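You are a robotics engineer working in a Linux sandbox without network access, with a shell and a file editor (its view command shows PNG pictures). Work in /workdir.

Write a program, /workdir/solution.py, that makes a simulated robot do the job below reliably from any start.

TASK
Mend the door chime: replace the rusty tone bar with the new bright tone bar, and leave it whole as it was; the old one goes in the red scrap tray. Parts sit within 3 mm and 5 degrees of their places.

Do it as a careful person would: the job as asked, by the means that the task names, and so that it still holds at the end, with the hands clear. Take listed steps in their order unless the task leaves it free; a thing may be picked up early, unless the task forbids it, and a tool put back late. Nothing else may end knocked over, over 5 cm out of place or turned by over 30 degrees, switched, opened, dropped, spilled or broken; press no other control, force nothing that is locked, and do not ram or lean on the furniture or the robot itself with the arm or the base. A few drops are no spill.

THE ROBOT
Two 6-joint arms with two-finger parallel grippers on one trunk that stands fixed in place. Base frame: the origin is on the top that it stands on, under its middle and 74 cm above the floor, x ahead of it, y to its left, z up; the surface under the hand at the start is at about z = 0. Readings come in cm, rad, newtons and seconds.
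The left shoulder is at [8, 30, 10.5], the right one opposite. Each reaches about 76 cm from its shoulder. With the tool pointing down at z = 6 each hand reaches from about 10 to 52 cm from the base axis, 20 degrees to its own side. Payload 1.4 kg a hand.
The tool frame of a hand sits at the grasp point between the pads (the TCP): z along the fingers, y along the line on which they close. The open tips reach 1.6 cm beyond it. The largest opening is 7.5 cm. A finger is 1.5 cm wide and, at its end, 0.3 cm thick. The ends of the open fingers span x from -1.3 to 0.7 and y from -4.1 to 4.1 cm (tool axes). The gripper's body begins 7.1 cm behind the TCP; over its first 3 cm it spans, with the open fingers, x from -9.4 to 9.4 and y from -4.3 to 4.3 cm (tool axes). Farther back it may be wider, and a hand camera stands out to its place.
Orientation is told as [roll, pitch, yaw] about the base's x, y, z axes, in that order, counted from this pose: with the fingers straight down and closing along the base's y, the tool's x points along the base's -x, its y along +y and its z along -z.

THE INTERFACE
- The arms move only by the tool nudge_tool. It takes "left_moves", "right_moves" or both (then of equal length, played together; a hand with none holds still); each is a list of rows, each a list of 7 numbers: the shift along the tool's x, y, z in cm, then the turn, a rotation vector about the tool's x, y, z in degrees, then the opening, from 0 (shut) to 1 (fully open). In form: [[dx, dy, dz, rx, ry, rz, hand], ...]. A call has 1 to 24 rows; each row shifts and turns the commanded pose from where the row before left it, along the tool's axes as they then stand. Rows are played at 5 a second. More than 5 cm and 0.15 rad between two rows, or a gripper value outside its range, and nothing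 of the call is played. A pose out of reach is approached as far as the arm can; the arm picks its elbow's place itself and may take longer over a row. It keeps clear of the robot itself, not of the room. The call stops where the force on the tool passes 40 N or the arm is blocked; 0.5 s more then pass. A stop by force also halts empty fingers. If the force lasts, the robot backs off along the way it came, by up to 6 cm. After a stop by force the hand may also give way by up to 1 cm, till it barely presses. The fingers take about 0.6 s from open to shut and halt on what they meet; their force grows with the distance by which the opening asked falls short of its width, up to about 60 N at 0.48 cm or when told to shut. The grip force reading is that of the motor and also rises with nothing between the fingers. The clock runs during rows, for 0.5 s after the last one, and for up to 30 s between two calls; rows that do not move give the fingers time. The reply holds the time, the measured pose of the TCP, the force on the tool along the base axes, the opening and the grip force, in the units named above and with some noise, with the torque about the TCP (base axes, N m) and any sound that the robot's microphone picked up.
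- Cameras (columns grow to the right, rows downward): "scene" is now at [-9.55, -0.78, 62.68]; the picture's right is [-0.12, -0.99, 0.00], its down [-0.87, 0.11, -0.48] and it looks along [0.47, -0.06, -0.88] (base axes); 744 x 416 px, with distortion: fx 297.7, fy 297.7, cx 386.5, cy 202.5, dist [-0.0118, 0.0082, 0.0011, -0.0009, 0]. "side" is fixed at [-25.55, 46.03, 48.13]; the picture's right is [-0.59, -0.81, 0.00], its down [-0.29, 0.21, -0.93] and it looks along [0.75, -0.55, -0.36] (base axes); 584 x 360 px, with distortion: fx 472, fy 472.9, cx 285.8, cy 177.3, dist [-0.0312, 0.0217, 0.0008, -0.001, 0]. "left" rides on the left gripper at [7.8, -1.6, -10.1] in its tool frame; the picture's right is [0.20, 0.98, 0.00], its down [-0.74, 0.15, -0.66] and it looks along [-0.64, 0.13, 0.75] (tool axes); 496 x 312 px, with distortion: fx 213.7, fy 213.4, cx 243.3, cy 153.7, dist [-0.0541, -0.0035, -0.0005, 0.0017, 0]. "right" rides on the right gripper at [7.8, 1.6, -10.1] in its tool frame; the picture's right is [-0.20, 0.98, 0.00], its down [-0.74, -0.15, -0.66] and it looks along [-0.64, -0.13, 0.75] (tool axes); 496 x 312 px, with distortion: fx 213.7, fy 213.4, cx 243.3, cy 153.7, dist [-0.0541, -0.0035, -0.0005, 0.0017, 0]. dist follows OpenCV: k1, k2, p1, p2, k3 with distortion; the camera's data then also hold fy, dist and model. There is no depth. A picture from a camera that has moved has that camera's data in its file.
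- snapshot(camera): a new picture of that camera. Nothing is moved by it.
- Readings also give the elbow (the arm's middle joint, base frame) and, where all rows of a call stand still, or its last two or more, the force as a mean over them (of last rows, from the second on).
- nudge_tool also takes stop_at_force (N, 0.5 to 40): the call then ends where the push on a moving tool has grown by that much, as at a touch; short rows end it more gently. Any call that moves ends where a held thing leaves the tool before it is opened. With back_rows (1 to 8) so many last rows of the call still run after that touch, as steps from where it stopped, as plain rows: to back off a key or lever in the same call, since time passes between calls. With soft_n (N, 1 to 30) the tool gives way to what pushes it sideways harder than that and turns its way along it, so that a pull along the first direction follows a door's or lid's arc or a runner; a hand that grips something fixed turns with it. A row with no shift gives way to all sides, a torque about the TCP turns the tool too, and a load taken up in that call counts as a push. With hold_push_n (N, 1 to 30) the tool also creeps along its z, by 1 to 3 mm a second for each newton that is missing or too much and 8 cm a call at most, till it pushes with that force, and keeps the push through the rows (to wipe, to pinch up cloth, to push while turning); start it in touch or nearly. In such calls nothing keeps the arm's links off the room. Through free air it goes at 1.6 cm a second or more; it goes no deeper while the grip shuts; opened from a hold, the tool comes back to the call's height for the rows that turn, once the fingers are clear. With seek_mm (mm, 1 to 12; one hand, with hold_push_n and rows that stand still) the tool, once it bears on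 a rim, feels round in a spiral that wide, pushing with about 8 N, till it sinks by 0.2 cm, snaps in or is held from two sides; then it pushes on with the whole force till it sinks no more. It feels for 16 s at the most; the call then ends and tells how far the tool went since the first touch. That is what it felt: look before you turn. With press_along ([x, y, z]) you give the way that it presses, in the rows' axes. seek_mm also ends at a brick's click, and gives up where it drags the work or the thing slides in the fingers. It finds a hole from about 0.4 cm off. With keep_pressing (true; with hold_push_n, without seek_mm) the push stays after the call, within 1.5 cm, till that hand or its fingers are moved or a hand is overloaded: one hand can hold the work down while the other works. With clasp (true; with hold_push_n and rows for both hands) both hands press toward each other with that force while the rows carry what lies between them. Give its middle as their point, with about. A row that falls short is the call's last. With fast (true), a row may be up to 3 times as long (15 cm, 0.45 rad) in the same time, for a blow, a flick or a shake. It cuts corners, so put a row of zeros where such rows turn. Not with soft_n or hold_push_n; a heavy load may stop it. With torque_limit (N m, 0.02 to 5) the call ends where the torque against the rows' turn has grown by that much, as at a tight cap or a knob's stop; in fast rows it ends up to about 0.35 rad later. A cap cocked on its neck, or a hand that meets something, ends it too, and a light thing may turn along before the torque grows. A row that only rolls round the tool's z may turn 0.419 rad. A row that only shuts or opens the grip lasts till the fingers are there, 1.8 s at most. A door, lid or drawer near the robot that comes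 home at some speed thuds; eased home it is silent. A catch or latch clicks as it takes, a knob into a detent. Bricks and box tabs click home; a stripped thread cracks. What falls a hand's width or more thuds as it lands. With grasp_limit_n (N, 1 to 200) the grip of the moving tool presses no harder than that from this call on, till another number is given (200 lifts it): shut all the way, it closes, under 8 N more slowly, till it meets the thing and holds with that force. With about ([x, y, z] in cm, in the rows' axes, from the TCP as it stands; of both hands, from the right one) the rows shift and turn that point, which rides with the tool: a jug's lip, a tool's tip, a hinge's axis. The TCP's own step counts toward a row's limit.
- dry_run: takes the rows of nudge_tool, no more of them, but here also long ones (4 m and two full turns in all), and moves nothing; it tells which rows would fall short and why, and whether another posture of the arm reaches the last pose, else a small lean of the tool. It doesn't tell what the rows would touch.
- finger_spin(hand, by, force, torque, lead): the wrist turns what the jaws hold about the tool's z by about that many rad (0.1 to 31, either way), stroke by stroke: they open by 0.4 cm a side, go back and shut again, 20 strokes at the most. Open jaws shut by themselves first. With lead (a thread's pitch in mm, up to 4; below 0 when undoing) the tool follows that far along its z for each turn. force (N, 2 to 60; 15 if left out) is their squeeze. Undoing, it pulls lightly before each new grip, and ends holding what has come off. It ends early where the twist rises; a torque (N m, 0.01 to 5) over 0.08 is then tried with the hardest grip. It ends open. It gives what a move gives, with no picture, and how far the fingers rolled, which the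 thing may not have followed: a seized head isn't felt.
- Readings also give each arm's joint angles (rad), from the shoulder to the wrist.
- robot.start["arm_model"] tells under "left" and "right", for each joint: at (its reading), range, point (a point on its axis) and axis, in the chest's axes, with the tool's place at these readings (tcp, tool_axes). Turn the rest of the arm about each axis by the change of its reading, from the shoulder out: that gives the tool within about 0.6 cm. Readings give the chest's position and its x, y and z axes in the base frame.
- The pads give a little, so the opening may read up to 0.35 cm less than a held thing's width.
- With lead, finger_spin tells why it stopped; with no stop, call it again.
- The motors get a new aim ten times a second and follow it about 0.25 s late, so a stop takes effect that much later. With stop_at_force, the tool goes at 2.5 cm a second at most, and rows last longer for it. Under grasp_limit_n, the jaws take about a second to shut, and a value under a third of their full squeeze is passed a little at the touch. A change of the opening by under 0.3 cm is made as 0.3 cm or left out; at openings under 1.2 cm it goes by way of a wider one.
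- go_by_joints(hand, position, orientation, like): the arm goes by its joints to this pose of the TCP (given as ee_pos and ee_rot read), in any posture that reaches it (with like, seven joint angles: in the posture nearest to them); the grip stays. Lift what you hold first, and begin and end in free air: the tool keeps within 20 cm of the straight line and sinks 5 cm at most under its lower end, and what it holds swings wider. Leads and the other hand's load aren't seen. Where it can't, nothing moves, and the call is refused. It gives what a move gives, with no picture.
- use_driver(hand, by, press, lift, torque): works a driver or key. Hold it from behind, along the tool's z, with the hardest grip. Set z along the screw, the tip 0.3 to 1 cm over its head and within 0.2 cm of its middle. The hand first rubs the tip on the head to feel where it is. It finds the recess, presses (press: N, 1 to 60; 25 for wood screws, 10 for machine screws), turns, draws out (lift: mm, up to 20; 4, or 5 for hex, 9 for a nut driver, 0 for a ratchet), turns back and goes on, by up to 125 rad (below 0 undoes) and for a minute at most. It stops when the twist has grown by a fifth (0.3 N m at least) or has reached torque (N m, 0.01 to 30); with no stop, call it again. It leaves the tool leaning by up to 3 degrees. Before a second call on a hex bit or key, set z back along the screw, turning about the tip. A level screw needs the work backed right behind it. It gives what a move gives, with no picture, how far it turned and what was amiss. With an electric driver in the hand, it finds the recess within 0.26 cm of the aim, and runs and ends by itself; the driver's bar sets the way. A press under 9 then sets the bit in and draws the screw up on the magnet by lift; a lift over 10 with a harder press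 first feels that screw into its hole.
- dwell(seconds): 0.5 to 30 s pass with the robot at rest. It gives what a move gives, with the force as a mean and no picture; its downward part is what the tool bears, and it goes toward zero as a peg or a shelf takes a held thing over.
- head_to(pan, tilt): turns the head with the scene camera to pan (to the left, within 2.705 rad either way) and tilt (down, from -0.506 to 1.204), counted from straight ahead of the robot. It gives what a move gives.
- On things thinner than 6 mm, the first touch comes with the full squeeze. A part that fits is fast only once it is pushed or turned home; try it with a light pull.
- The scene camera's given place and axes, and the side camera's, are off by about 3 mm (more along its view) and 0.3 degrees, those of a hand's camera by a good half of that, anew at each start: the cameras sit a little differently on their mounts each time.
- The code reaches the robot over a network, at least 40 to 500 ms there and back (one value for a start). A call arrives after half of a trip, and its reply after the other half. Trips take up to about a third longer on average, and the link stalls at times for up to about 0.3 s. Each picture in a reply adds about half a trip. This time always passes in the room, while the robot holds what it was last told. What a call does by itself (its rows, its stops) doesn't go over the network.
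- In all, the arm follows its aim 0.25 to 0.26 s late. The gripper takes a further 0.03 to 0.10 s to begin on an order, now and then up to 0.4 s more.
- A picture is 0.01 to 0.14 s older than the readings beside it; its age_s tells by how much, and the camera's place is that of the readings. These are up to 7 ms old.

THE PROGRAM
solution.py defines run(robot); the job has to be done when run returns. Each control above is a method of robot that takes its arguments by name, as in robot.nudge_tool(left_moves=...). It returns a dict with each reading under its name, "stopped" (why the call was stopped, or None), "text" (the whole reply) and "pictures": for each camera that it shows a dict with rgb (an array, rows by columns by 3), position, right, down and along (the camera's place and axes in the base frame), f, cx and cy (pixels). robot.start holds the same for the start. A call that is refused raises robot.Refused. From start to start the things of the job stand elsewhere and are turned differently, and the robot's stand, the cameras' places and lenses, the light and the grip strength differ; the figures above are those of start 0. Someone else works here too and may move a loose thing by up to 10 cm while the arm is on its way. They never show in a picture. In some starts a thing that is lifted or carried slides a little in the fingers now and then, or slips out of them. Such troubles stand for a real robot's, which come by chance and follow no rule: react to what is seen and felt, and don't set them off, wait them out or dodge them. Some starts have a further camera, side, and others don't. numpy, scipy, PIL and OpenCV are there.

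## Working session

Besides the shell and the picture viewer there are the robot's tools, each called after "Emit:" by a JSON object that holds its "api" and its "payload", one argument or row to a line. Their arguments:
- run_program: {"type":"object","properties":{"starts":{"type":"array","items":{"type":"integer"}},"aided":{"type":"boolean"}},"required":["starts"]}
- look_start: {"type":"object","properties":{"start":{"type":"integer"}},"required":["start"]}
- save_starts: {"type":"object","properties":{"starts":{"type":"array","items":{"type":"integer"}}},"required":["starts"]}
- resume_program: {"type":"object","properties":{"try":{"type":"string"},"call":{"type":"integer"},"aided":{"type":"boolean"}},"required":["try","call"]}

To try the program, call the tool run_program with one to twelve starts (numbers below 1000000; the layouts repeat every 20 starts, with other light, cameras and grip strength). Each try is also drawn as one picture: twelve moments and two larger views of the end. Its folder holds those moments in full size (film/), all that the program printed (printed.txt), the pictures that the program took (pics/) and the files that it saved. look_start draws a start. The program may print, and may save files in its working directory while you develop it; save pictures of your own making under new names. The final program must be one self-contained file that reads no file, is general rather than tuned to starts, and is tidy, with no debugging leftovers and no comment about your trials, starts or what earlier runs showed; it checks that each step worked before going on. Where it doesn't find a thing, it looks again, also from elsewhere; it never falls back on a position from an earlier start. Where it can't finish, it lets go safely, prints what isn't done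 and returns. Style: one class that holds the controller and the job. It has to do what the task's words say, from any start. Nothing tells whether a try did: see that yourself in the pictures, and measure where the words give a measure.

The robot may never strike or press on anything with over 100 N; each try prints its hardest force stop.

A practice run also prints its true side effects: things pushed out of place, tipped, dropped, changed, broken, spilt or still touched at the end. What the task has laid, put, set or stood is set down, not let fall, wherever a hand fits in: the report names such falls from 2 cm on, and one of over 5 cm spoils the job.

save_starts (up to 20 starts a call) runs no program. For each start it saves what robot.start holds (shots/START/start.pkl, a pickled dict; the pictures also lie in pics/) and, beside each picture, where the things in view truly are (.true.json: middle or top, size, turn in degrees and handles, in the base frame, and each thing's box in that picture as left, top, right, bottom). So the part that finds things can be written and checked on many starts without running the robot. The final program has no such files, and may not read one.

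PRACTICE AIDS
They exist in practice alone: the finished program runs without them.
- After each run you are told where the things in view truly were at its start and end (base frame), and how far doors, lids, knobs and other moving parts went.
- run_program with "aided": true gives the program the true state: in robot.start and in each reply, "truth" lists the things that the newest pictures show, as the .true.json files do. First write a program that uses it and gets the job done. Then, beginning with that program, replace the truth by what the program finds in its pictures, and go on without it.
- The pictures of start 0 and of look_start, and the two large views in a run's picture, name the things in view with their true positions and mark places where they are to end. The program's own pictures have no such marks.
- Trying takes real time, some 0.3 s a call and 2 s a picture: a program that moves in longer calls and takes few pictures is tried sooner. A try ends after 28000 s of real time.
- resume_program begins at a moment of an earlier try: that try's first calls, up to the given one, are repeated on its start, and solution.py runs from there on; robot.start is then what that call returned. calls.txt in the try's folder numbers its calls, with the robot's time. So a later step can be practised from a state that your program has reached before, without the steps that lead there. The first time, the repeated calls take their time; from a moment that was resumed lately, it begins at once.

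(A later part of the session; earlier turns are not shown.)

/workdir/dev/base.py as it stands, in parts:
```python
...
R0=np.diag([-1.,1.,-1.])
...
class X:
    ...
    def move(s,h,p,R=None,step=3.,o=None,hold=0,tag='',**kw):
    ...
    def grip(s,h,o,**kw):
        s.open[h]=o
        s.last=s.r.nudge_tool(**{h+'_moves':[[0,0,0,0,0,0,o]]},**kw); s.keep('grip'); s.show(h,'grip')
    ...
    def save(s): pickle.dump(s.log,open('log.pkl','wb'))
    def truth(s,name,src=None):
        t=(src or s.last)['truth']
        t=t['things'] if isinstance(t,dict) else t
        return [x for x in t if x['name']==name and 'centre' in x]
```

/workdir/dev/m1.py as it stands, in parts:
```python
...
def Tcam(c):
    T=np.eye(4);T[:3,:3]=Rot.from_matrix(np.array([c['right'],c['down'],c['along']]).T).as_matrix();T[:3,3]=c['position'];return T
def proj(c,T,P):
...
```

```bash
cd /workdir; cat > dev/vis0.py <<'EOF'
import numpy as np, cv2
from types import SimpleNamespace as Record
from scipy.spatial.transform import Rotation

def pose(p=(0,0,0),R=None):
    T=np.eye(4); T[:3,3]=p
    if R is not None: T[:3,:3]=R
    return T
inv=np.linalg.inv
def apply(T,P): return np.asarray(P,float)@T[:3,:3].T+T[:3,3]
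def twist(x): return pose(x[:3],Rotation.from_rotvec(x[3:]).as_matrix())
def untwist(T): return np.r_[T[:3,3],Rotation.from_matrix(T[:3,:3]).as_rotvec()]

def make_view(pic):
    R=Rotation.from_matrix(np.array([pic['right'],pic['down'],pic['along']],float).T).as_matrix()
    return Record(rgb=np.asarray(pic['rgb'],np.float32),T=pose(pic['position'],R),f=np.array([pic['f'],pic.get('fy',pic['f'])]),
        c=np.array([pic['cx'],pic['cy']]),dist=np.array(pic.get('dist',np.zeros(5)),float),free=np.ones(pic['rgb'].shape[:2],bool),cache={})
def project(v,P):
    z=np.maximum(P[...,2],0.5); x=np.clip(P[...,0]/z,-1.9,1.9); y=np.clip(P[...,1]/z,-1.5,1.5)
    k1,k2,p1,p2,k3=v.dist; r=x*x+y*y; g=1+r*(k1+r*(k2+r*k3))
    return np.stack([x*g+2*p1*x*y+p2*(r+2*x*x),y*g+p1*(r+2*y*y)+2*p2*x*y],-1)*v.f+v.c
def rays(v,uv):
    K=np.array([[v.f[0],0,v.c[0]],[0,v.f[1],v.c[1]],[0,0,1]])
    n=cv2.undistortPoints(np.asarray(uv,float).reshape(-1,1,2),K,v.dist)[:,0]
    return np.c_[n,np.ones(len(n))]
def sample(img,uv):
    uv=uv.astype(np.float32)
    return cv2.remap(img,uv[...,0],uv[...,1],cv2.INTER_LINEAR,borderMode=cv2.BORDER_REPLICATE)
def in_sight(v,uv,m=3):
    h,w=v.free.shape; u=np.rint(uv).astype(int)
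    ok=(u[...,0]>=m)&(u[...,0]<w-m)&(u[...,1]>=m)&(u[...,1]<h-m)
    return ok&v.free[np.clip(u[...,1],0,h-1),np.clip(u[...,0],0,w-1)]

def block(x,y,z,colour,weight=1.,name=''):
    return Record(lo=np.array([x[0],y[0],z[0]],float),hi=np.array([x[1],y[1],z[1]],float),r=0,colour=np.array(colour,float),weight=weight,name=name)
def post(x,y,r,z,colour,weight=1.,name=''):
    s=block((x-r,x+r),(y-r,y+r),z,colour,weight,name); s.r=r; return s

def cast(scene,D):
    depth=np.full(len(D),np.inf); col=np.full((len(D),3),np.nan)
    for body,T in scene:
        Ti=inv(T); o=Ti[:3,3]; d=D@Ti[:3,:3].T+1e-12
        for s in body:
            a,b=(s.lo-o)/d,(s.hi-o)/d; near,far=np.minimum(a,b),np.maximum(a,b)
            if s.r:
                q=(o-(s.lo+s.hi)/2)[:2]; A=(d[:,:2]**2).sum(1); B=d[:,:2]@q
                disc=B*B-A*(q@q-s.r**2); root=np.sqrt(np.maximum(disc,0))
                near[:,0]=near[:,1]=np.where(disc>0,(-B-root)/A,np.inf); far[:,0]=far[:,1]=(-B+root)/A
            t=near.max(1); hit=(t<far.min(1))&(t>0)&(t<depth)
            depth[hit]=t[hit]; col[hit]=s.colour*np.where(near[hit,2]<t[hit],0.8,1.)[:,None]
    return depth,col

def outline(s,eye,gap):
    """points, tangents, weights"""
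    P,D,W,N=[],[],[],[]
    def line(a,b,w,nm):
        a,b=np.array(a),np.array(b); L=np.linalg.norm(b-a); n=int(np.clip(round(L/gap),2,40))
        k=(np.arange(n)+.5)/n
        P.append(a+k[:,None]*(b-a)); D.append(np.tile((b-a)/L,(n,1))); W.append(np.full(n,w)); N.extend([s.name+nm]*n)
    z0,z1=s.lo[2],s.hi[2]; tall=z1-z0
    if s.r:
        c=(s.lo+s.hi)/2; a=np.linspace(0,2*np.pi,28,endpoint=False); e=np.c_[np.cos(a),np.sin(a),0*a]
        facing=((eye-c-s.r*e)*e).sum(1)>0
        for z,k,w in((z1,~facing|(tall<.05),1.),(z0,facing&(tall>=.05),.5)):
            P.append(np.r_[c[:2],z]+s.r*e[k]); D.append(np.c_[-e[k,1],e[k,0],e[k,2]]); W.append(np.full(k.sum(),w)); N.extend([s.name+('T' if w==1 else 'B')]*k.sum())
        q=(eye-c)[:2]; L=np.linalg.norm(q)
        if tall>.5 and L>1.2*s.r:
            for sg in(-1,1):
                t=np.arctan2(q[1],q[0])+sg*np.arccos(s.r/L); p=c[:2]+s.r*np.array([np.cos(t),np.sin(t)])
                line([*p,z0],[*p,z1],1.,'S')
    else:
        (x0,y0),(x1,y1)=s.lo[:2],s.hi[:2]
        cs=[(x0,y0),(x1,y0),(x1,y1),(x0,y1)]; facing=[eye[1]<y0,eye[0]>x1,eye[1]>y1,eye[0]<x0]
        for i,nm in enumerate(['y0','x1','y1','x0']):
            low=facing[i] and tall>=.05; z=z0 if low else z1
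            line([*cs[i],z],[*cs[(i+1)%4],z],.3 if low else 1.,nm+('B' if low else 'T'))
            if tall>1 and facing[i]!=facing[i-1]: line([*cs[i],z0],[*cs[i],z1],.3,'V')
    return np.vstack(P),np.vstack(D),np.concatenate(W)*s.weight,N

def edges(v,body,T,others=(),gap_px=7):
    eye=inv(T)[:3,3]; gap=gap_px*np.linalg.norm(T[:3,3])/v.f[0]
    parts=[outline(s,eye,gap) for s in body if s.weight]
    P,D,W=(np.concatenate([p[i] for p in parts]) for i in range(3)); N=np.array(sum([p[3] for p in parts],[]))
    C=apply(T,P); uv=project(v,C); t=project(v,apply(T,P+.01*D))-uv
    k=in_sight(v,uv)&(C[:,2]>2)&(np.linalg.norm(t,axis=1)>1e-6)
    P,D,W,C,uv,t,N=P[k],D[k],W[k],C[k],uv[k],t[k],N[k]
    if not len(P): return Record(P=P,D=D,W=W,n=uv,dc=P,N=N)
    n=t[:,::-1]*[1,-1]/np.linalg.norm(t,axis=1)[:,None]
    scene=[(body,T),*others]
    depth,col=cast(scene,rays(v,np.vstack([uv,uv+.6*n,uv-.6*n])))
    m=len(P); dc=col[m:2*m]-col[2*m:]; mag=np.linalg.norm(dc,axis=1)
    k=(depth[:m]>C[:,2]-.15)&(mag>35)
    return Record(P=P[k],D=D[k],W=W[k],n=n[k],dc=dc[k]/mag[k,None],N=N[k])

def measure(v,E,T,reach):
    uv=project(v,apply(T,E.P)); t=project(v,apply(T,E.P+.01*E.D))-uv; t/=np.linalg.norm(t,axis=1)[:,None]+1e-12
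    n=t[:,::-1]*[1,-1]
    s=np.arange(-reach-2.5,reach+2.6,.5)
    pts=uv[:,None]+s[None,:,None]*n[:,None]
    prof=sum(sample(v.rgb,pts+k*t[:,None]) for k in(-1.2,0,1.2))/3
    prof=np.einsum('nsc,nc->ns',prof,E.dc).astype(np.float32)
    ker=np.arange(-4,5)*.5; ker=ker*np.exp(-ker**2/(2*.7**2)); ker/=(ker*np.arange(-4,5)*.5).sum()
    g=cv2.filter2D(prof,-1,ker[None].astype(np.float32))[:,4:-4]; s=s[4:-4]
    peak=(g[:,1:-1]>g[:,:-2])&(g[:,1:-1]>=g[:,2:])
    sc=np.where(peak,np.sqrt(np.maximum(g[:,1:-1],0))*np.exp(-.5*(s[1:-1]/(1.2*reach))**2),0)
    j=sc.argmax(1)+1; i=np.arange(len(j)); a,b,c=g[i,j-1],g[i,j],g[i,j+1]
    off=s[j]+.25*(a-c)/np.minimum(a-2*b+c,-1e-6)
    ok=(sc.max(1)>0)&(b>4)&in_sight(v,uv+np.clip(off,-20,20)[:,None]*n)
    return uv,n,np.where(ok,off,0),ok*np.clip(b/15,0,1)

def refine(v,body,T0,pivot,sigma,others=(),x=None,reaches=(6,4,2.5,1.5,1.5)):
    x=np.zeros(6) if x is None else x.copy(); B=inv(pivot)@T0
    at=lambda x:pivot@twist(x)@B
    for i,reach in enumerate(reaches):
        T=at(x)
        if i in(0,2): E=edges(v,body,T,others)
        if len(E.P)<6: return Record(T=T,score=0,n=0,cov=np.diag(sigma**2),x=x,rms=9,E=E)
        uv,n,off,w=measure(v,E,T,reach)
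        J=np.stack([((project(v,apply(at(x+1e-4*e),E.P))-uv)*n).sum(1)/1e-4 for e in np.eye(6)],1)
        dx=np.zeros(6)
        for sc in(reach*.7,reach*.45,reach*.3,reach*.3):
            r=off-J@dx; ww=w*E.W/(1+(r/sc)**2)**2/0.6**2
            H=J.T@(J*ww[:,None])+np.diag(1/sigma**2)
            dx=np.linalg.solve(H,J.T@(ww*off)-x/sigma**2)
        x+=dx
    r=off-J@dx; good=(w>0)&(abs(r)<1)
    return Record(T=at(x),x=x,cov=inv(H),score=(good*E.W).sum()/E.W.sum(),n=good.sum(),rms=np.sqrt(np.mean(r[good]**2)) if good.any() else 9,E=E,r=r,w=w,uv=uv,nn=n,off=off)

def search(v,body,T0,pivot,sigma,others=(),keep=4,count=1500):
    E=edges(v,body,T0,others,gap_px=12)
    if len(E.P)<6: return refine(v,body,T0,pivot,sigma,others)
    Q=apply(inv(pivot)@T0,E.P); rng=np.random.default_rng(0)
    X=rng.normal(size=(count,6))*sigma
    for blur,spread,top in((4,.3,60),(2.5,.12,30),(1.5,0,0)):
        img=cv2.GaussianBlur(v.rgb,(0,0),blur*.8)
        R=Rotation.from_rotvec(X[:,3:]).as_matrix()
        uv=project(v,apply(pivot,Q@R.transpose(0,2,1)+X[:,None,:3]))
        g=np.einsum('knc,nc->kn',sample(img,uv+blur*E.n)-sample(img,uv-blur*E.n),E.dc)
        score=(np.tanh(g/40)*in_sight(v,uv))@E.W/E.W.sum()-.004*((X/sigma)**2).sum(1)
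        X=X[np.argsort(-score)]
        if top: X=np.repeat(X[:top],count//top,0); X=X+rng.normal(size=X.shape)*sigma*spread
    fits=[refine(v,body,T0,pivot,sigma,others,x) for x in X[:keep*10:10]]
    return max(fits,key=lambda f:f.score-.004*((f.x/sigma)**2).sum())

def draw(v,fits,sc=3):
    im=cv2.resize(v.rgb[...,::-1].astype('u1'),None,fx=sc,fy=sc,interpolation=cv2.INTER_CUBIC)
    m=cv2.resize(v.free.astype('u1'),None,fx=sc,fy=sc,interpolation=0)==0
    im[m]=im[m]*.7+np.array([60,0,0])
    for f in fits:
        if not hasattr(f,'r'): continue
        uv=project(v,apply(f.T,f.E.P))
        for p,r,w in zip(uv,f.r,f.w):
            cv2.circle(im,tuple(np.rint(((p+.5)*sc-.5)*16).astype(int)),20,(0,255,0) if w>0 and abs(r)<.5 else (0,255,255) if w>0 and abs(r)<1 else (0,0,255),-1,cv2.LINE_AA,4)
    return im

def mount(hand):
    s=1 if hand=='right' else -1
    R=np.array([[-.202*s,.979,.002*s],[-.7395,-.151*s,-.656],[-.642,-.134*s,.755]]).T
    return pose((7.73,1.61*s,-10.0),Rotation.from_matrix(R).as_matrix())
FINGER=np.array([(.8,0,1.55),(-.3,0,1.55),(.8,.3,1.55),(.8,.8,-1),(.8,2.4,-5.5),(.8,2.5,-7),(-4.4,0,-5),(-4.4,2.5,-6.3),(-4.4,0,-7),(.8,0,-7)])
def mask_hand(v,M,width):
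    m=np.zeros(v.free.shape,np.uint8)
    hulls=[(FINGER+[0,width/2,0])*[1,s,1] for s in(-1,1)]+[np.array([(x,y,z) for x in(-3,1) for y in(-5,5) for z in(-6.3,-9.5)])]
    for P in hulls:
        cv2.fillConvexPoly(m,cv2.convexHull(np.rint(project(v,apply(inv(M),P))).astype(np.int32)),1)
    v.free=cv2.dilate(m,np.ones((7,7),np.uint8))==0
EOF
cat > dev/model0.py <<'EOF'
from vis0 import *
WOOD=(175,140,85);BLUE=(70,100,140);SLATE=(62,74,72);CREAM=(195,192,178);WHITE=(205,205,210);DARK=(45,45,48);BRASS=(130,90,15);RUST=(110,55,25);STEEL=(190,188,200);RED=(170,25,35)
PAR=dict(pz=1.6,px=8.5,py=14.5,bz=2.2,bx=6.1,by=9.6,cz=6.3,cx=6.5,cy=10.,rx=1.8,ry=6.8,sx=.3,sy=5.7,l0=2.85,ld=.82,lw=.12,ly=8.3,kr=.8,kz=5.4,
 wx0=-9.25,wx1=17.25,wy=35,ux0=-2.5,ux1=2.5,uy0=-13.3,uy1=-11.5,uz=2.4,rz=7.6,barw=1.1,barl=6.75,brl=8.,barz=3.9)
def pm(a,c=0): return (c-a,c+a)
def bench(p):
    return [block((-40,60),(-80,80),(-1,0),BLUE,0),block((p['wx0'],p['wx1']),pm(p['wy']),(0,1.2),WOOD,.5,'board'),block(pm(p['px']),pm(p['py']),(1.2,p['pz']),SLATE,1,'plate'),
      block((p['ux0'],p['ux1']),(p['uy0'],p['uy1']),(p['pz'],p['uz']),BRASS,.5,'button')]
def cover(p):
    b=[block(pm(p['cx']),pm(p['cy']),(2,p['cz']),WHITE,.5,'cover'),block(pm(p['rx']),pm(p['ry']),(p['cz'],p['rz']),WHITE,0),block(pm(p['sx']),pm(p['sy']),(p['rz'],p['rz']+.02),BRASS,1,'stripe')]
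    for s in(-1,1):
        for k in range(4): b.append(block(pm(p['lw'],s*(p['l0']+k*p['ld'])),pm(p['ly']),(p['cz'],p['cz']+.02),DARK,1,'line%d'%(s*(k+1))))
    return b
def inside(p,rusty=True,keepers=(-4,4)):
    b=[block(pm(p['bx']),pm(p['by']),(p['pz'],p['bz']),CREAM,1,'base'),block(pm(p['barw'],4),pm(p['brl']),(3.6,p['barz']),BRASS,1,'brass'),block(pm(1.9),pm(3.3),(2.2,4.8),(150,150,150),0)]
    if rusty: b.append(block(pm(p['barw'],-4),pm(p['barl']),(3.6,p['barz']),RUST,1,'rust'))
    for x,y in [(4,-4),(4,4)]+[(-4,k) for k in keepers]: b.append(post(x,y,p['kr'],(3.9,p['kz']),DARK,1,'keep'))
    return b
EOF
cat > dev/t1.py <<'EOF'
import sys,json,time; sys.path.insert(0,'dev')
from model0 import *
def load(f,w,hand='right'):
    c=json.load(open(f+'.json')); c['rgb']=cv2.imread(f+'.png')[...,::-1]; v=make_view(c); mask_hand(v,mount(hand),w); return v
SIG=np.array([.5,.5,.4,.05,.05,.05])
if __name__=='__main__':
  ims=[]
  for f,w,b in [('runs/002_start0/pics/002_right',7.49,cover),('runs/002_start0/pics/004_right',6,cover),('runs/003_start0/pics/031_right',6,inside),('runs/003_start0/pics/037_right',6,inside)]:
    v=load(f,w); t=time.time()
    fit=search(v,bench(PAR)+b(PAR),inv(v.T)@pose((39.4,-13,0)),inv(mount('right')),SIG)
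    print(f,round(time.time()-t,2),fit.score.round(2),fit.n,fit.rms.round(2),fit.x[:3].round(2),np.degrees(fit.x[3:]).round(2)); ims.append(draw(v,[fit],1.6))
  cv2.imwrite('/tmp/a.png',np.vstack([np.hstack(ims[:2]),np.hstack(ims[2:])]))
EOF
python3 dev/t1.py
```

```text
runs/002_start0/pics/002_right 0.22 0.88 352 0.24 [ 0.05 -0.51  0.12] [ 1.44  1.54 -2.92]
runs/002_start0/pics/004_right 0.15 0.88 330 0.23 [-0.59 -0.46  0.05] [ 1.54  1.04 -2.92]
runs/003_start0/pics/031_right 0.14 0.72 206 0.44 [-0.13 -0.41 -0.33] [ 3.17  0.07 -2.5 ]
runs/003_start0/pics/037_right 0.15 0.7 228 0.45 [ 0.21 -0.04 -0.22] [ 1.05 -2.15 -2.62]
```

View /tmp/a.png

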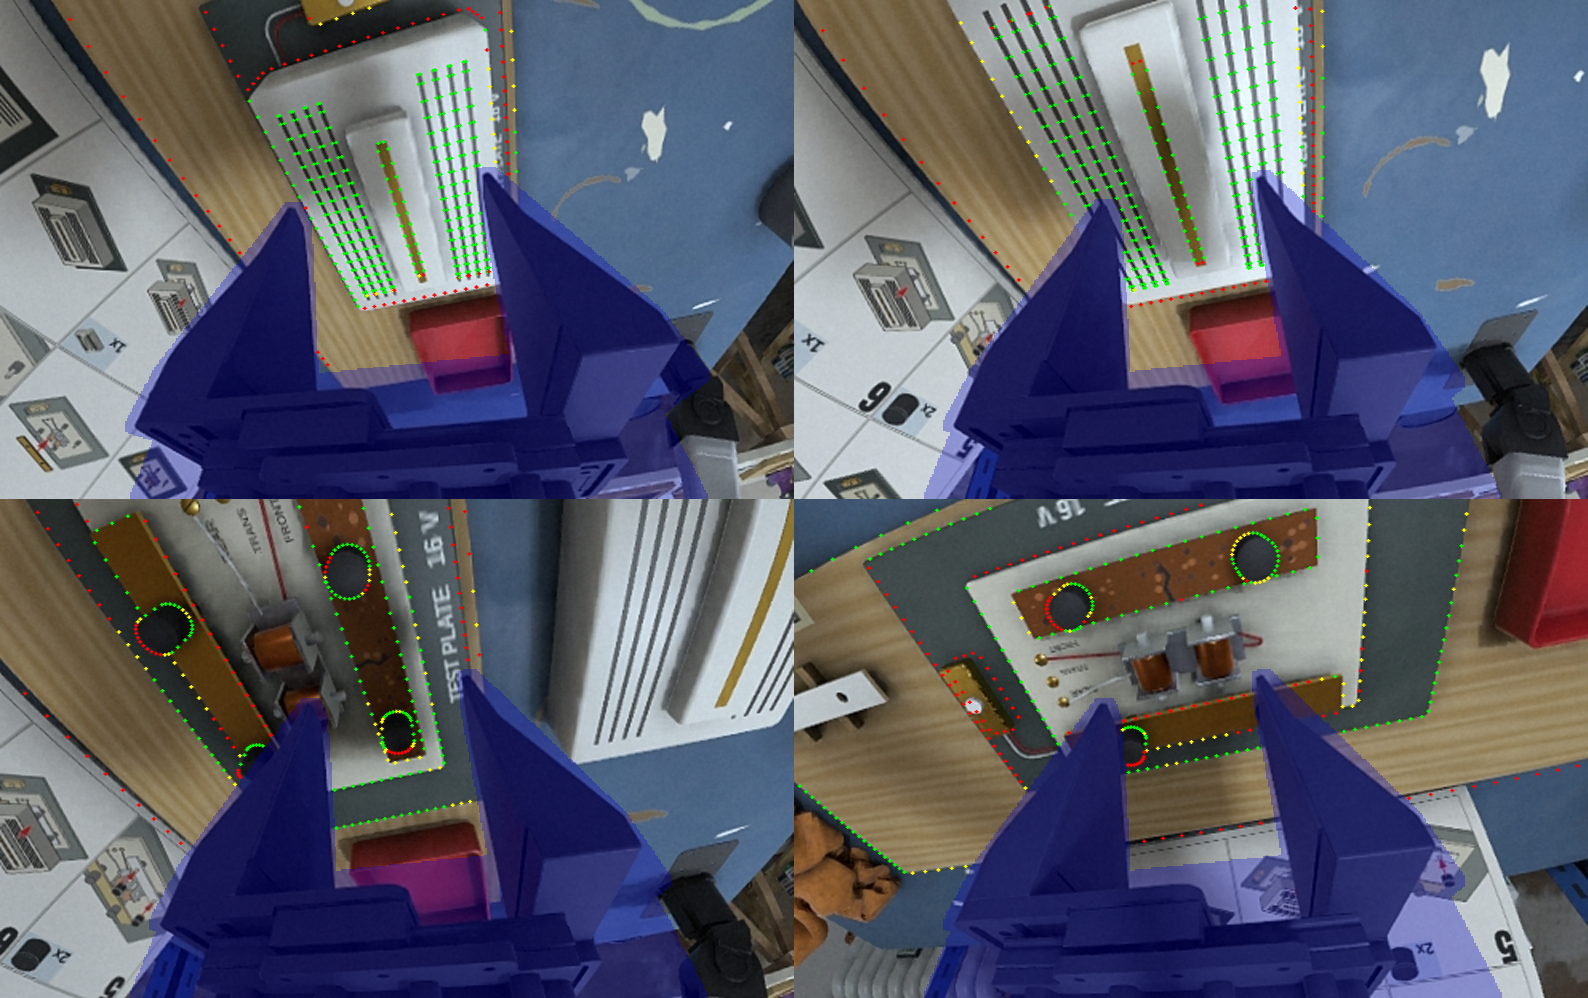

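```bash
cd /workdir; cat > dev/e3.py <<'EOF'
def ori(yaw,tilt=0,roll=0): return Rotation.from_euler('ZYX',[yaw,-tilt,roll],degrees=True).as_matrix()@R0
SIG=np.array([.5,.5,.4,.05,.05,.05])
class Y(X):
    def look(s,h,body,C,tag=''):
        pic=s.r.snapshot(camera=h)['pictures'][h]; v=make_view(pic); M=mount(h); mask_hand(v,M,s.last[h+'_width'])
        f=search(v,body,inv(v.T)@C,inv(M),SIG)
        true=C@inv(f.T)@inv(M); read=v.T@inv(M)
        s.E=inv(read)@true
        s.log.append((tag,dict(pic=pic,last={k:v for k,v in s.last.items() if k not in('pictures','truth')},hand=h,C=C,true=true,read=read)))
        e=untwist(s.E); print('  look',tag,round(f.score,2),f.n,'true',true[:3,3].round(2),'E',e[:3].round(2),np.degrees(e[3:]).round(2))
        return true
    def go(s,h,p,R,**kw):
        T=pose(p,R)@inv(s.E); return s.move(h,T[:3,3],T[:3,:3],**kw)
    def keep(s,tag): pass
    def resync(s,h): s.cmd[h]=s.pose(h)
def run(robot):
    x=Y(robot); x.E=np.eye(4); h='right'
    try:
        c=np.array(x.truth('chime cover')[0]['centre'])*[1,1,0]; C=pose(c)
        B=bench(PAR)+cover(PAR)
        for p,R in [((0,-2,15),ori(0,10)),((2,0,12),ori(30,0)),((0,-8,14),ori(90,0)),((0,0,15),ori(90,15)),((0,4,13),ori(90,25)),((0,0,11),ori(90,10))]:
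            x.go(h,c+p,R); x.look(h,B,C,'cover')
        x.go(h,c+(0,0,9),ori(90,10),o=.7); x.look(h,B,C,'cover')
        x.go(h,c+(0,0,8.1),ori(90,10),step=.3); x.look(h,B,C,'cover')
        x.grip(h,0); x.look(h,B,C,'cover')
        for z in (8.4,8.7,9,9.5,10,11,13):
            x.go(h,c+(0,0,z),ori(90,10),step=.3); print(x.last['text'].split('\n')[-1])
        x.go(h,c+(-18,0,13),ori(90,10))
        x.go(h,c+(-18,0,7.5),ori(90,10),step=1)
        x.go(h,c+(-18,0,5),ori(90,10),step=.3,stop_at_force=6); x.resync(h)
        x.grip(h,.7)
        x.go(h,c+(-18,0,13),ori(90,10),step=1.5)
        B=bench(PAR)+inside(PAR)
        for p,R in [((-2,0,14),ori(0,0)),((0,0,10),ori(0,0)),((-4,-4,9),ori(0,0)),((-4,3,9),ori(30,0)),((0,0,12),ori(60,0)),((-2,-8,12),ori(90,0)),((0,4,13),ori(90,15)),((-4,4,9),ori(90,10)),((-4,0,9),ori(90,0)),((-4,-4,9),ori(90,0))]:
            x.go(h,c+p,R); x.look(h,B,C,'inside')
        p0=x.cmd[h][0].copy()
        for ax in (0,1,2):
            for d in (.1,.2,.3,.4,.3,.2,.1,0,-.1,-.2,0):
                x.move(h,p0+d*np.eye(3)[ax],tag='step')
                if d in(.4,-.2): x.look(h,B,C,'inside')
    finally:
        x.save()
EOF
cat dev/base.py dev/vis0.py <(grep -v '^from vis0' dev/model0.py) dev/e3.py > solution.py
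```

```text
(no output)
```

Emit:
{"api": "run_program", "payload": {
  "starts": [0,6],
  "aided": true
}}

```text
start 0: the program ran to its end; ended at 85 s after 89 calls; force stops 0; side effects: none; picture: runs/004_start0/film.png
truly, at the start (base frame, cm): bright tone bar middle [36.9, -38.5, 2.2], turned -90.0 degrees; chime cover middle [39.4, -13.0, 4.8], turned -90.0 degrees; red scrap tray top [37.4, 13.0, 1.5], turned -90.0 degrees; chime test plate middle [39.4, -13.0, 3.1], turned -90.0 degrees; red scrap tray middle [37.4, 13.0, 2.7], turned -90.0 degrees; chime repair board middle [43.4, -13.0, 1.0], turned -90.0 degrees; door chime leaflet middle [67.9, -13.4, 13.3], turned -88.0 degrees; orange crew t-shirt middle [49.1, -61.1, 4.6], its own corners (two of the hem, then the upper outer ends) [[53.4, -51.3, 0.2], [51.5, -54.5, 0.2], [45.1, -51.5, 3.1], [46.5, -51.6, 0.4]], the middle of its top edge [47.0, -67.0, 7.9], 12% lying open
truly, at the end (base frame, cm): brass tone bar middle [43.4, -13.0, 3.8], turned -90.0 degrees; bright tone bar middle [36.9, -38.5, 2.2], turned -90.0 degrees; rubber keeper middle [43.4, -9.0, 4.7], turned -90.0 degrees; rubber keeper middle [43.4, -17.0, 4.7], turned -90.0 degrees; rubber keeper middle [35.4, -9.0, 4.7], turned -90.0 degrees; rubber keeper middle [35.4, -17.0, 4.7], turned -90.0 degrees; chime cover middle [21.5, -13.3, 2.8], turned -90.0 degrees; rusty tone bar middle [35.4, -13.0, 3.8], turned -90.0 degrees; red scrap tray top [37.4, 13.0, 1.5], turned -90.0 degrees; chime test plate middle [39.4, -13.0, 3.1], turned -90.0 degrees; chime repair board middle [43.4, -13.0, 1.0], turned -90.0 degrees; red scrap tray middle [37.4, 13.0, 2.7], turned -90.0 degrees; door chime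 leaflet middle [67.9, -13.4, 13.3], turned -88.0 degrees
 [-1.1, -0.1, -0.1] w 5.26 g 0.0 stop None pics []
step t 70.8 cmd [ 35.85 -16.85   9.23] pos [35.57, -16.99, 9.11] rot [-3.8  0.4 94.8] F [0.3, 0.7, 0.2] w 5.26 g 0.1 stop None pics []
step t 71.6 cmd [ 35.85 -16.95   9.23] pos [35.51, -17.09, 9.04] rot [-3.7  0.5 94.8] F [0.4, 1.6, -0.5] w 5.26 g 0.0 stop None pics []
step t 72.5 cmd [ 35.85 -17.05   9.23] pos [35.58, -17.21, 9.06] rot [-3.6  0.5 94.8] F [0.6, 0.7, 0.4] w 5.26 g 0.1 stop None pics []
step t 73.4 cmd [ 35.85 -17.15   9.23] pos [35.62, -17.29, 9.05] rot [-3.6  0.5 94.8] F [-0.1, 0.4, 0.1] w 5.26 g 0.1 stop None pics []
  look inside 0.75 202 true [ 35.16 -17.32   8.87] E [0.   0.46 0.17] [-3.41 -0.71  2.64]
step t 74.7 cmd [ 35.85 -16.95   9.23] pos [35.56, -17.15, 9.04] rot [-3.6  0.5 94.8] F [-0.5, 0.5, -0.2] w 5.26 g 0.0 stop None pics []
step t 75.5 cmd [ 35.85 -16.95   9.33] pos [35.55, -17.16, 9.05] rot [-3.6  0.5 94.8] F [-0.5, 0.9, -1.0] w 5.26 g 0.1 stop None pics []
step t 76.4 cmd [ 35.85 -16.95   9.43] pos [35.53, -17.18, 9.07] rot [-3.5  0.6 94.8] F [-0.2, 0.4, -0.7] w 5.26 g 0.2 stop None pics []
step t 77.3 cmd [ 35.85 -16.95   9.53] pos [35.5, -17.22, 9.19] rot [-3.5  0.6 94.8] F [1.1, 0.2, -0.7] w 5.26 g 0.1 stop None pics []
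step t 78.2 cmd [ 35.85 -16.95   9.63] pos [35.54, -17.22, 9.29] rot [-3.6  0.5 94.8] F [0.1, -1.1, -0.1] w 5.26 g 0.1 stop None pics []
  look inside 0.76 205 true [ 35.14 -17.33   9.08] E [0.07 0.42 0.2 ] [-3.36 -0.71  2.75]
step t 79.5 cmd [ 35.85 -16.95   9.53] pos [35.56, -17.18, 9.28] rot [-3.6  0.5 94.8] F [-0.4, -0.4, 0.1] w 5.26 g 0.1 stop None pics []
step t 80.3 cmd [ 35.85 -16.95   9.43] pos [35.55, -17.18, 9.29] rot [-3.6  0.5 94.8] F [-0.6, -0.4, -0.5] w 5.26 g 0.1 stop None pics []
step t 81.2 cmd [ 35.85 -16.95   9.33] pos [35.56, -17.16, 9.22] rot [-3.7  0.5 94.8] F [-0.5, 0.4, 0.2] w 5.26 g 0.0 stop None pics []
step t 82.1 cmd [ 35.85 -16.95   9.23] pos [35.58, -17.16, 9.22] rot [-3.7  0.5 94.8] F [0.8, 0.5, -0.6] w 5.26 g 0.0 stop None pics []
step t 83.0 cmd [ 35.85 -16.95   9.13] pos [35.63, -17.15, 9.13] rot [-3.8  0.4 94.8] F [-0.2, -0.3, -0.1] w 5.26 g 0.0 stop None pics []
step t 83.9 cmd [ 35.85 -16.95   9.03] pos [35.55, -17.18, 9.01] rot [-3.7  0.5 94.8] F [0.8, 1.3, 0.7] w 5.26 g 0.0 stop None pics []
  look inside 0.74 200 true [ 35.14 -17.34   8.82] E [0.09 0.43 0.15] [-3.51 -0.72  2.79]
step t 85.1 cmd [ 35.85 -16.95   9.23] pos [35.52, -17.2, 9.01] rot [-3.6  0.5 94.8] F [0.4, 0.3, 0.2] w 5.26 g 0.1 stop None pics []

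start 6: the program ran to its end; ended at 75 s after 89 calls; force stops 0; side effects: none; picture: runs/004_start6/film.png
truly, at the start (base frame, cm): bright tone bar middle [31.9, -38.5, 2.2], turned -90.0 degrees; chime cover middle [34.4, -13.0, 4.8], turned -90.0 degrees; red scrap tray top [32.4, 13.0, 1.5], turned -90.0 degrees; chime test plate middle [34.4, -13.0, 3.1], turned -90.0 degrees; chime repair board middle [38.4, -13.0, 1.0], turned -90.0 degrees; red scrap tray middle [32.4, 13.0, 2.7], turned -90.0 degrees; door chime leaflet middle [63.0, -12.0, 13.3], turned -92.0 degrees; orange crew t-shirt middle [44.1, -61.1, 4.6], its own corners (two of the hem, then the upper outer ends) [[48.4, -51.3, 0.2], [46.5, -54.5, 0.2], [40.1, -51.5, 3.1], [41.5, -51.6, 0.4]], the middle of its top edge [42.0, -67.0, 7.9], 12% lying open
truly, at the end (base frame, cm): brass tone bar middle [38.4, -13.0, 3.8], turned -90.0 degrees; bright tone bar middle [31.9, -38.5, 2.2], turned -90.0 degrees; rubber keeper middle [38.4, -9.0, 4.7], turned -90.0 degrees; rubber keeper middle [38.4, -17.0, 4.7], turned -90.0 degrees; rubber keeper middle [30.4, -9.0, 4.7], turned -90.0 degrees; rubber keeper middle [30.4, -17.0, 4.7], turned -90.0 degrees; chime cover middle [17.6, -13.7, 2.8], turned -89.0 degrees; rusty tone bar middle [30.4, -13.0, 3.8], turned -90.0 degrees; red scrap tray top [32.4, 13.0, 1.5], turned -90.0 degrees; chime test plate middle [34.4, -13.0, 3.1], turned -90.0 degrees; chime repair board middle [38.4, -13.0, 1.0], turned -90.0 degrees; red scrap tray middle [32.4, 13.0, 2.7], turned -90.0 degrees; door chime leaflet middle [63.0, -12.0, 13.3], turned -92.0 degrees
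[ 1.3 -1.7 87.3] F [-0.5, 0.1, 0.1] w 5.3 g 0.1 stop None pics []
step t 62.9 cmd [ 30.32 -17.45   8.7 ] pos [30.54, -17.37, 8.62] rot [ 1.3 -1.6 87.2] F [0.0, 0.9, -1.4] w 5.3 g 0.1 stop None pics []
step t 63.6 cmd [ 30.32 -17.55   8.7 ] pos [30.56, -17.4, 8.66] rot [ 1.3 -1.7 87.2] F [1.4, 0.7, 0.0] w 5.3 g 0.1 stop None pics []
step t 64.5 cmd [ 30.32 -17.65   8.7 ] pos [30.51, -17.46, 8.63] rot [ 1.3 -1.7 87.4] F [0.7, -0.9, 0.5] w 5.3 g 0.1 stop None pics []
step t 65.3 cmd [ 30.32 -17.75   8.7 ] pos [30.41, -17.62, 8.61] rot [ 1.4 -1.6 87.3] F [0.5, 1.1, 0.0] w 5.3 g 0.1 stop None pics []
  look inside 0.74 201 true [ 30.51 -17.23   9.02] E [-0.47 -0.09 -0.39] [ 0.86  1.81 -2.14]
step t 66.3 cmd [ 30.32 -17.55   8.7 ] pos [30.36, -17.52, 8.58] rot [ 1.4 -1.6 87.4] F [-1.7, 0.1, 0.3] w 5.3 g 0.0 stop None pics []
step t 67.1 cmd [ 30.32 -17.55   8.8 ] pos [30.35, -17.52, 8.59] rot [ 1.4 -1.6 87.4] F [0.1, 0.0, 0.6] w 5.3 g 0.1 stop None pics []
step t 67.8 cmd [ 30.32 -17.55   8.9 ] pos [30.35, -17.52, 8.59] rot [ 1.4 -1.6 87.4] F [0.0, 0.2, 1.0] w 5.3 g 0.0 stop None pics []
step t 68.6 cmd [ 30.32 -17.55   9.  ] pos [30.37, -17.65, 8.65] rot [ 1.5 -1.5 87.2] F [0.2, 0.3, -0.7] w 5.3 g 0.0 stop None pics []
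step t 69.4 cmd [ 30.32 -17.55   9.1 ] pos [30.38, -17.57, 8.73] rot [ 1.4 -1.6 87.3] F [-0.6, 0.2, -0.9] w 5.3 g 0.0 stop None pics []
  look inside 0.75 203 true [ 30.54 -17.21   9.19] E [-0.45 -0.15 -0.44] [ 0.81  1.87 -2.1 ]
step t 70.4 cmd [ 30.32 -17.55   9.  ] pos [30.39, -17.57, 8.73] rot [ 1.4 -1.6 87.3] F [-0.5, 0.2, 0.5] w 5.3 g 0.0 stop None pics []
step t 71.2 cmd [ 30.32 -17.55   8.9 ] pos [30.37, -17.48, 8.72] rot [ 1.4 -1.6 87.4] F [0.1, -0.9, 0.2] w 5.3 g 0.1 stop None pics []
step t 71.9 cmd [ 30.32 -17.55   8.8 ] pos [30.37, -17.5, 8.73] rot [ 1.4 -1.6 87.4] F [0.0, 1.5, 0.4] w 5.3 g 0.1 stop None pics []
step t 72.7 cmd [ 30.32 -17.55   8.7 ] pos [30.37, -17.5, 8.73] rot [ 1.4 -1.6 87.4] F [0.4, -0.3, -0.3] w 5.3 g 0.0 stop None pics []
step t 73.5 cmd [ 30.32 -17.55   8.6 ] pos [30.44, -17.54, 8.67] rot [ 1.3 -1.7 87.3] F [-0.2, 1.0, 0.4] w 5.3 g 0.1 stop None pics []
step t 74.3 cmd [ 30.32 -17.55   8.5 ] pos [30.41, -17.48, 8.6] rot [ 1.3 -1.7 87.4] F [-0.3, -0.2, 0.4] w 5.3 g 0.0 stop None pics []
  look inside 0.74 203 true [ 30.56 -17.19   9.04] E [-0.37 -0.14 -0.43] [ 0.91  1.8  -2.02]
step t 75.4 cmd [ 30.32 -17.55   8.7 ] pos [30.4, -17.58, 8.62] rot [ 1.4 -1.6 87.3] F [-1.1, -0.3, -0.9] w 5.3 g 0.1 stop None pics []
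```

```bash
cd /workdir; for s in 0 6; do grep 'look\|heard' runs/004_start$s/printed.txt | head -21 | cut -c3-120; done; grep step runs/004_start0/printed.txt | head -22 | cut -c1-90;  grep -A18 '^grip' runs/004_start6/printed.txt | head -18 | grep -v '^head'| cut -c1-130
```

```text
look cover 0.89 408 true [ 39.04 -14.92  15.38] E [ 0.02  0.25 -0.37] [-1.73  2.03  2.61]
look cover 0.85 358 true [ 41.52 -13.82  11.88] E [ 0.36 -0.33 -0.12] [-1.51  0.24  2.94]
look cover 0.88 374 true [ 38.65 -20.48  13.87] E [-0.18  0.58 -0.09] [-1.4  -1.83  2.58]
look cover 0.9 371 true [ 39.44 -14.09  15.14] E [ 0.57  0.48 -0.37] [-1.6  -1.36  2.92]
look cover 0.89 328 true [39.69 -9.21 12.93] E [ 0.59  0.41 -0.49] [-1.59 -1.07  3.03]
look cover 0.91 410 true [ 39.46 -12.91  11.  ] E [ 0.62  0.49 -0.19] [-1.64 -1.28  2.9 ]
look cover 0.94 351 true [ 39.44 -12.63   9.18] E [ 0.35  0.44 -0.12] [-1.64 -1.13  2.93]
look cover 0.94 310 true [ 39.3  -13.03   8.18] E [ 0.5   0.52 -0.11] [-1.51 -1.33  2.67]
look cover 0.94 325 true [ 39.29 -12.81   8.19] E [ 0.25  0.52 -0.07] [-1.54 -1.34  2.59]
ard: pop
look inside 0.77 255 true [ 37.36 -13.34  13.67] E [-0.26  0.07  0.16] [-1.35  2.31  2.68]
look inside 0.73 229 true [ 38.8  -13.08   9.75] E [-0.15 -0.01  0.26] [-1.17  2.44  2.71]
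look inside 0.62 208 true [ 35.2  -17.18   8.87] E [-0.15  0.05  0.11] [-1.24  2.24  2.37]
look inside 0.63 244 true [ 34.96 -10.73   8.83] E [ 0.06 -0.23  0.1 ] [-2.79  2.3   2.78]
look inside 0.71 240 true [ 38.38 -12.66  11.47] E [0.06 0.33 0.32] [-2.13  0.39  2.46]
look inside 0.7 181 true [ 37.11 -20.72  11.95] E [-0.24  0.41  0.23] [-2.38 -1.07  2.54]
look inside 0.77 188 true [38.85 -9.58 13.13] E [0.06 0.38 0.2 ] [-2.25  0.15  3.  ]
look inside 0.65 171 true [34.95 -9.38  8.81] E [0.22 0.36 0.12] [-3.38  0.46  3.2 ]
look inside 0.74 209 true [ 34.93 -12.81   8.8 ] E [0.03 0.46 0.2 ] [-3.48  0.    2.59]
look inside 0.75 205 true [ 35.01 -17.07   8.96] E [-0.    0.46  0.14] [-3.57 -0.64  2.66]
look inside 0.75 205 true [ 35.32 -17.1    8.93] E [-0.01  0.45  0.15] [-3.48 -0.7   2.63]
look cover 0.88 390 true [ 34.18 -14.55  15.74] E [-0.03  0.61 -0.61] [ 1.08 -1.78 -2.06]
look cover 0.86 360 true [ 36.58 -13.82  11.87] E [-0.03 -0.06 -0.44] [ 2.91 -2.03 -1.81]
look cover 0.86 363 true [ 34.38 -20.08  14.17] E [-0.55  0.06 -0.72] [ 2.28  1.21 -2.25]
look cover 0.89 364 true [ 34.37 -13.82  14.58] E [ 0.07  0.01 -0.6 ] [ 1.99  1.52 -2.53]
look cover 0.88 317 true [34.57 -9.07 12.97] E [-0.   -0.04 -0.52] [ 2.03  1.43 -2.55]
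look cover 0.9 390 true [ 34.6  -13.02  11.19] E [ 0.11 -0.03 -0.62] [ 2.29  1.21 -2.29]
look cover 0.93 328 true [ 34.46 -13.14   9.07] E [ 0.19 -0.05 -0.56] [ 2.39  1.19 -2.31]
look cover 0.93 306 true [ 34.5  -13.04   8.36] E [ 0.2  -0.02 -0.57] [ 2.38  1.07 -2.42]
look cover 0.95 322 true [ 34.2  -12.77   8.38] E [-0.12  0.03 -0.5 ] [ 2.4   1.09 -2.55]
ard: pop
look inside 0.74 246 true [ 32.53 -12.62  13.51] E [-0.18  0.46  0.01] [ 1.64 -1.58 -2.29]
look inside 0.7 223 true [ 34.36 -13.21  10.06] E [-0.17  0.32  0.05] [ 1.89 -1.68 -2.13]
look inside 0.64 236 true [ 30.61 -17.04   9.16] E [-0.12  0.36 -0.13] [ 1.9  -1.04 -2.08]
look inside 0.63 242 true [ 30.82 -10.2    9.03] E [-0.43  0.14 -0.14] [ 1.32 -0.55 -2.05]
look inside 0.72 258 true [ 34.51 -12.87  11.84] E [-0.58  0.11 -0.12] [ 1.8   0.28 -2.18]
look inside 0.67 163 true [ 32.6  -20.96  11.87] E [-0.58 -0.07 -0.1 ] [ 2.15  1.47 -2.09]
look inside 0.7 175 true [34.52 -9.87 12.99] E [-0.37 -0.11 -0.14] [ 1.88  2.1  -2.34]
look inside 0.6 160 true [30.75 -9.15  9.01] E [-0.36 -0.12 -0.03] [ 1.79  1.85 -2.44]
look inside 0.71 201 true [ 30.45 -12.51   9.37] E [-0.56 -0.05 -0.28] [ 1.15  1.67 -2.42]
look inside 0.76 206 true [ 30.45 -17.07   9.08] E [-0.44 -0.07 -0.34] [ 0.98  1.78 -2.2 ]
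look inside 0.76 205 true [ 30.69 -17.24   9.04] E [-0.45 -0.09 -0.4 ] [ 0.92  1.78 -2.17]
step t 54.7 cmd [ 35.95 -16.95   9.23] pos [35.52, -17.12, 9.1] rot [-3.5  0.5 94.8] F [0.
step t 55.6 cmd [ 36.05 -16.95   9.23] pos [35.61, -17.12, 9.08] rot [-3.7  0.5 94.8] F [-
step t 56.4 cmd [ 36.15 -16.95   9.23] pos [35.66, -17.14, 9.09] rot [-3.7  0.5 94.8] F [-
step t 57.3 cmd [ 36.25 -16.95   9.23] pos [35.76, -17.05, 9.1] rot [-3.7  0.4 94.8] F [-0
step t 58.6 cmd [ 36.15 -16.95   9.23] pos [35.76, -17.07, 9.12] rot [-3.7  0.4 94.8] F [0
step t 59.4 cmd [ 36.05 -16.95   9.23] pos [35.76, -17.05, 9.12] rot [-3.8  0.4 94.8] F [0
step t 60.3 cmd [ 35.95 -16.95   9.23] pos [35.68, -17.06, 9.11] rot [-3.7  0.4 94.9] F [0
step t 61.2 cmd [ 35.85 -16.95   9.23] pos [35.68, -17.06, 9.11] rot [-3.7  0.5 94.9] F [0
step t 62.1 cmd [ 35.75 -16.95   9.23] pos [35.5, -17.16, 9.1] rot [-3.7  0.5 94.9] F [-0.
step t 62.9 cmd [ 35.65 -16.95   9.23] pos [35.44, -17.18, 9.12] rot [-3.6  0.5 94.9] F [0
step t 64.2 cmd [ 35.85 -16.95   9.23] pos [35.45, -17.19, 9.11] rot [-3.6  0.5 94.9] F [0
step t 65.1 cmd [ 35.85 -16.85   9.23] pos [35.47, -17.14, 9.1] rot [-3.7  0.5 94.9] F [-0
step t 66.0 cmd [ 35.85 -16.75   9.23] pos [35.43, -17.07, 9.08] rot [-3.7  0.5 94.9] F [-
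step t 66.8 cmd [ 35.85 -16.65   9.23] pos [35.44, -17.03, 9.09] rot [-3.7  0.4 94.9] F [-
step t 67.7 cmd [ 35.85 -16.55   9.23] pos [35.48, -16.84, 9.13] rot [-3.8  0.4 94.9] F [-
step t 69.0 cmd [ 35.85 -16.65   9.23] pos [35.5, -16.88, 9.14] rot [-3.8  0.4 94.8] F [-0
step t 69.9 cmd [ 35.85 -16.75   9.23] pos [35.53, -16.94, 9.13] rot [-3.8  0.4 94.8] F [-
step t 70.8 cmd [ 35.85 -16.85   9.23] pos [35.57, -16.99, 9.11] rot [-3.8  0.4 94.8] F [0
step t 71.6 cmd [ 35.85 -16.95   9.23] pos [35.51, -17.09, 9.04] rot [-3.7  0.5 94.8] F [0
step t 72.5 cmd [ 35.85 -17.05   9.23] pos [35.58, -17.21, 9.06] rot [-3.6  0.5 94.8] F [0
step t 73.4 cmd [ 35.85 -17.15   9.23] pos [35.62, -17.29, 9.05] rot [-3.6  0.5 94.8] F [-
step t 74.7 cmd [ 35.85 -16.95   9.23] pos [35.56, -17.15, 9.04] rot [-3.6  0.5 94.8] F [-
grip t 15.4 cmd [ 34.33 -12.71   7.59] pos [34.21, -12.72, 7.89] rot [  3.2 -11.   87.5] F [1.6, 0.3, 2.7] w 3.55 g 50.7 stop None
  look cover 0.95 322 true [ 34.2  -12.77   8.38] E [-0.12  0.03 -0.5 ] [ 2.4   1.09 -2.55]
 t 16.6 cmd [ 34.41 -13.03   7.88] pos [34.26, -12.81, 7.87] rot [  3.2 -11.   87.4] F [0.4, 1.4, 1.0] w 3.55 g 51.0 stop None pic
 t 17.4 cmd [ 34.41 -13.03   8.18] pos [34.26, -12.81, 7.88] rot [  3.2 -11.   87.4] F [-0.3, 0.6, -2.1] w 3.55 g 50.6 stop None p
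 t 18.4 cmd [ 34.41 -13.03   8.48] pos [34.24, -12.82, 7.89] rot [  3.3 -11.   87.3] F [-1.9, -0.5, -4.8] w 3.55 g 50.5 stop None 
 t 19.3 cmd [ 34.41 -13.03   8.98] pos [34.36, -12.78, 8.45] rot [  3.2 -11.   87.4] F [-0.6, 0.5, -2.6] w 3.55 g 51.5 stop None p
heard: pop
 t 20.3 cmd [ 34.41 -13.03   9.48] pos [34.22, -12.89, 8.92] rot [  3.6 -10.7  87.4] F [-0.3, -1.3, -2.0] w 3.55 g 51.4 stop None 
 t 21.7 cmd [ 34.41 -13.03  10.48] pos [34.29, -12.95, 9.92] rot [  3.7 -10.7  87.4] F [0.2, 0.1, -1.8] w 3.55 g 50.8 stop None pi
 t 23.6 cmd [ 34.41 -13.03  12.48] pos [34.26, -13.05, 11.83] rot [  3.8 -10.6  87.4] F [-1.1, 0.4, -2.1] w 3.55 g 51.2 stop None 
 t 25.6 cmd [ 16.41 -13.03  12.48] pos [16.48, -13.03, 12.39] rot [  3.4 -10.5  87.5] F [0.2, 0.5, -0.9] w 3.55 g 51.1 stop None p
 t 27.5 cmd [ 16.41 -13.03   6.98] pos [16.43, -13.07, 7.36] rot [  3.1 -11.4  87.6] F [-0.7, -0.6, 0.8] w 0.0 g 39.6 stop stopped
```

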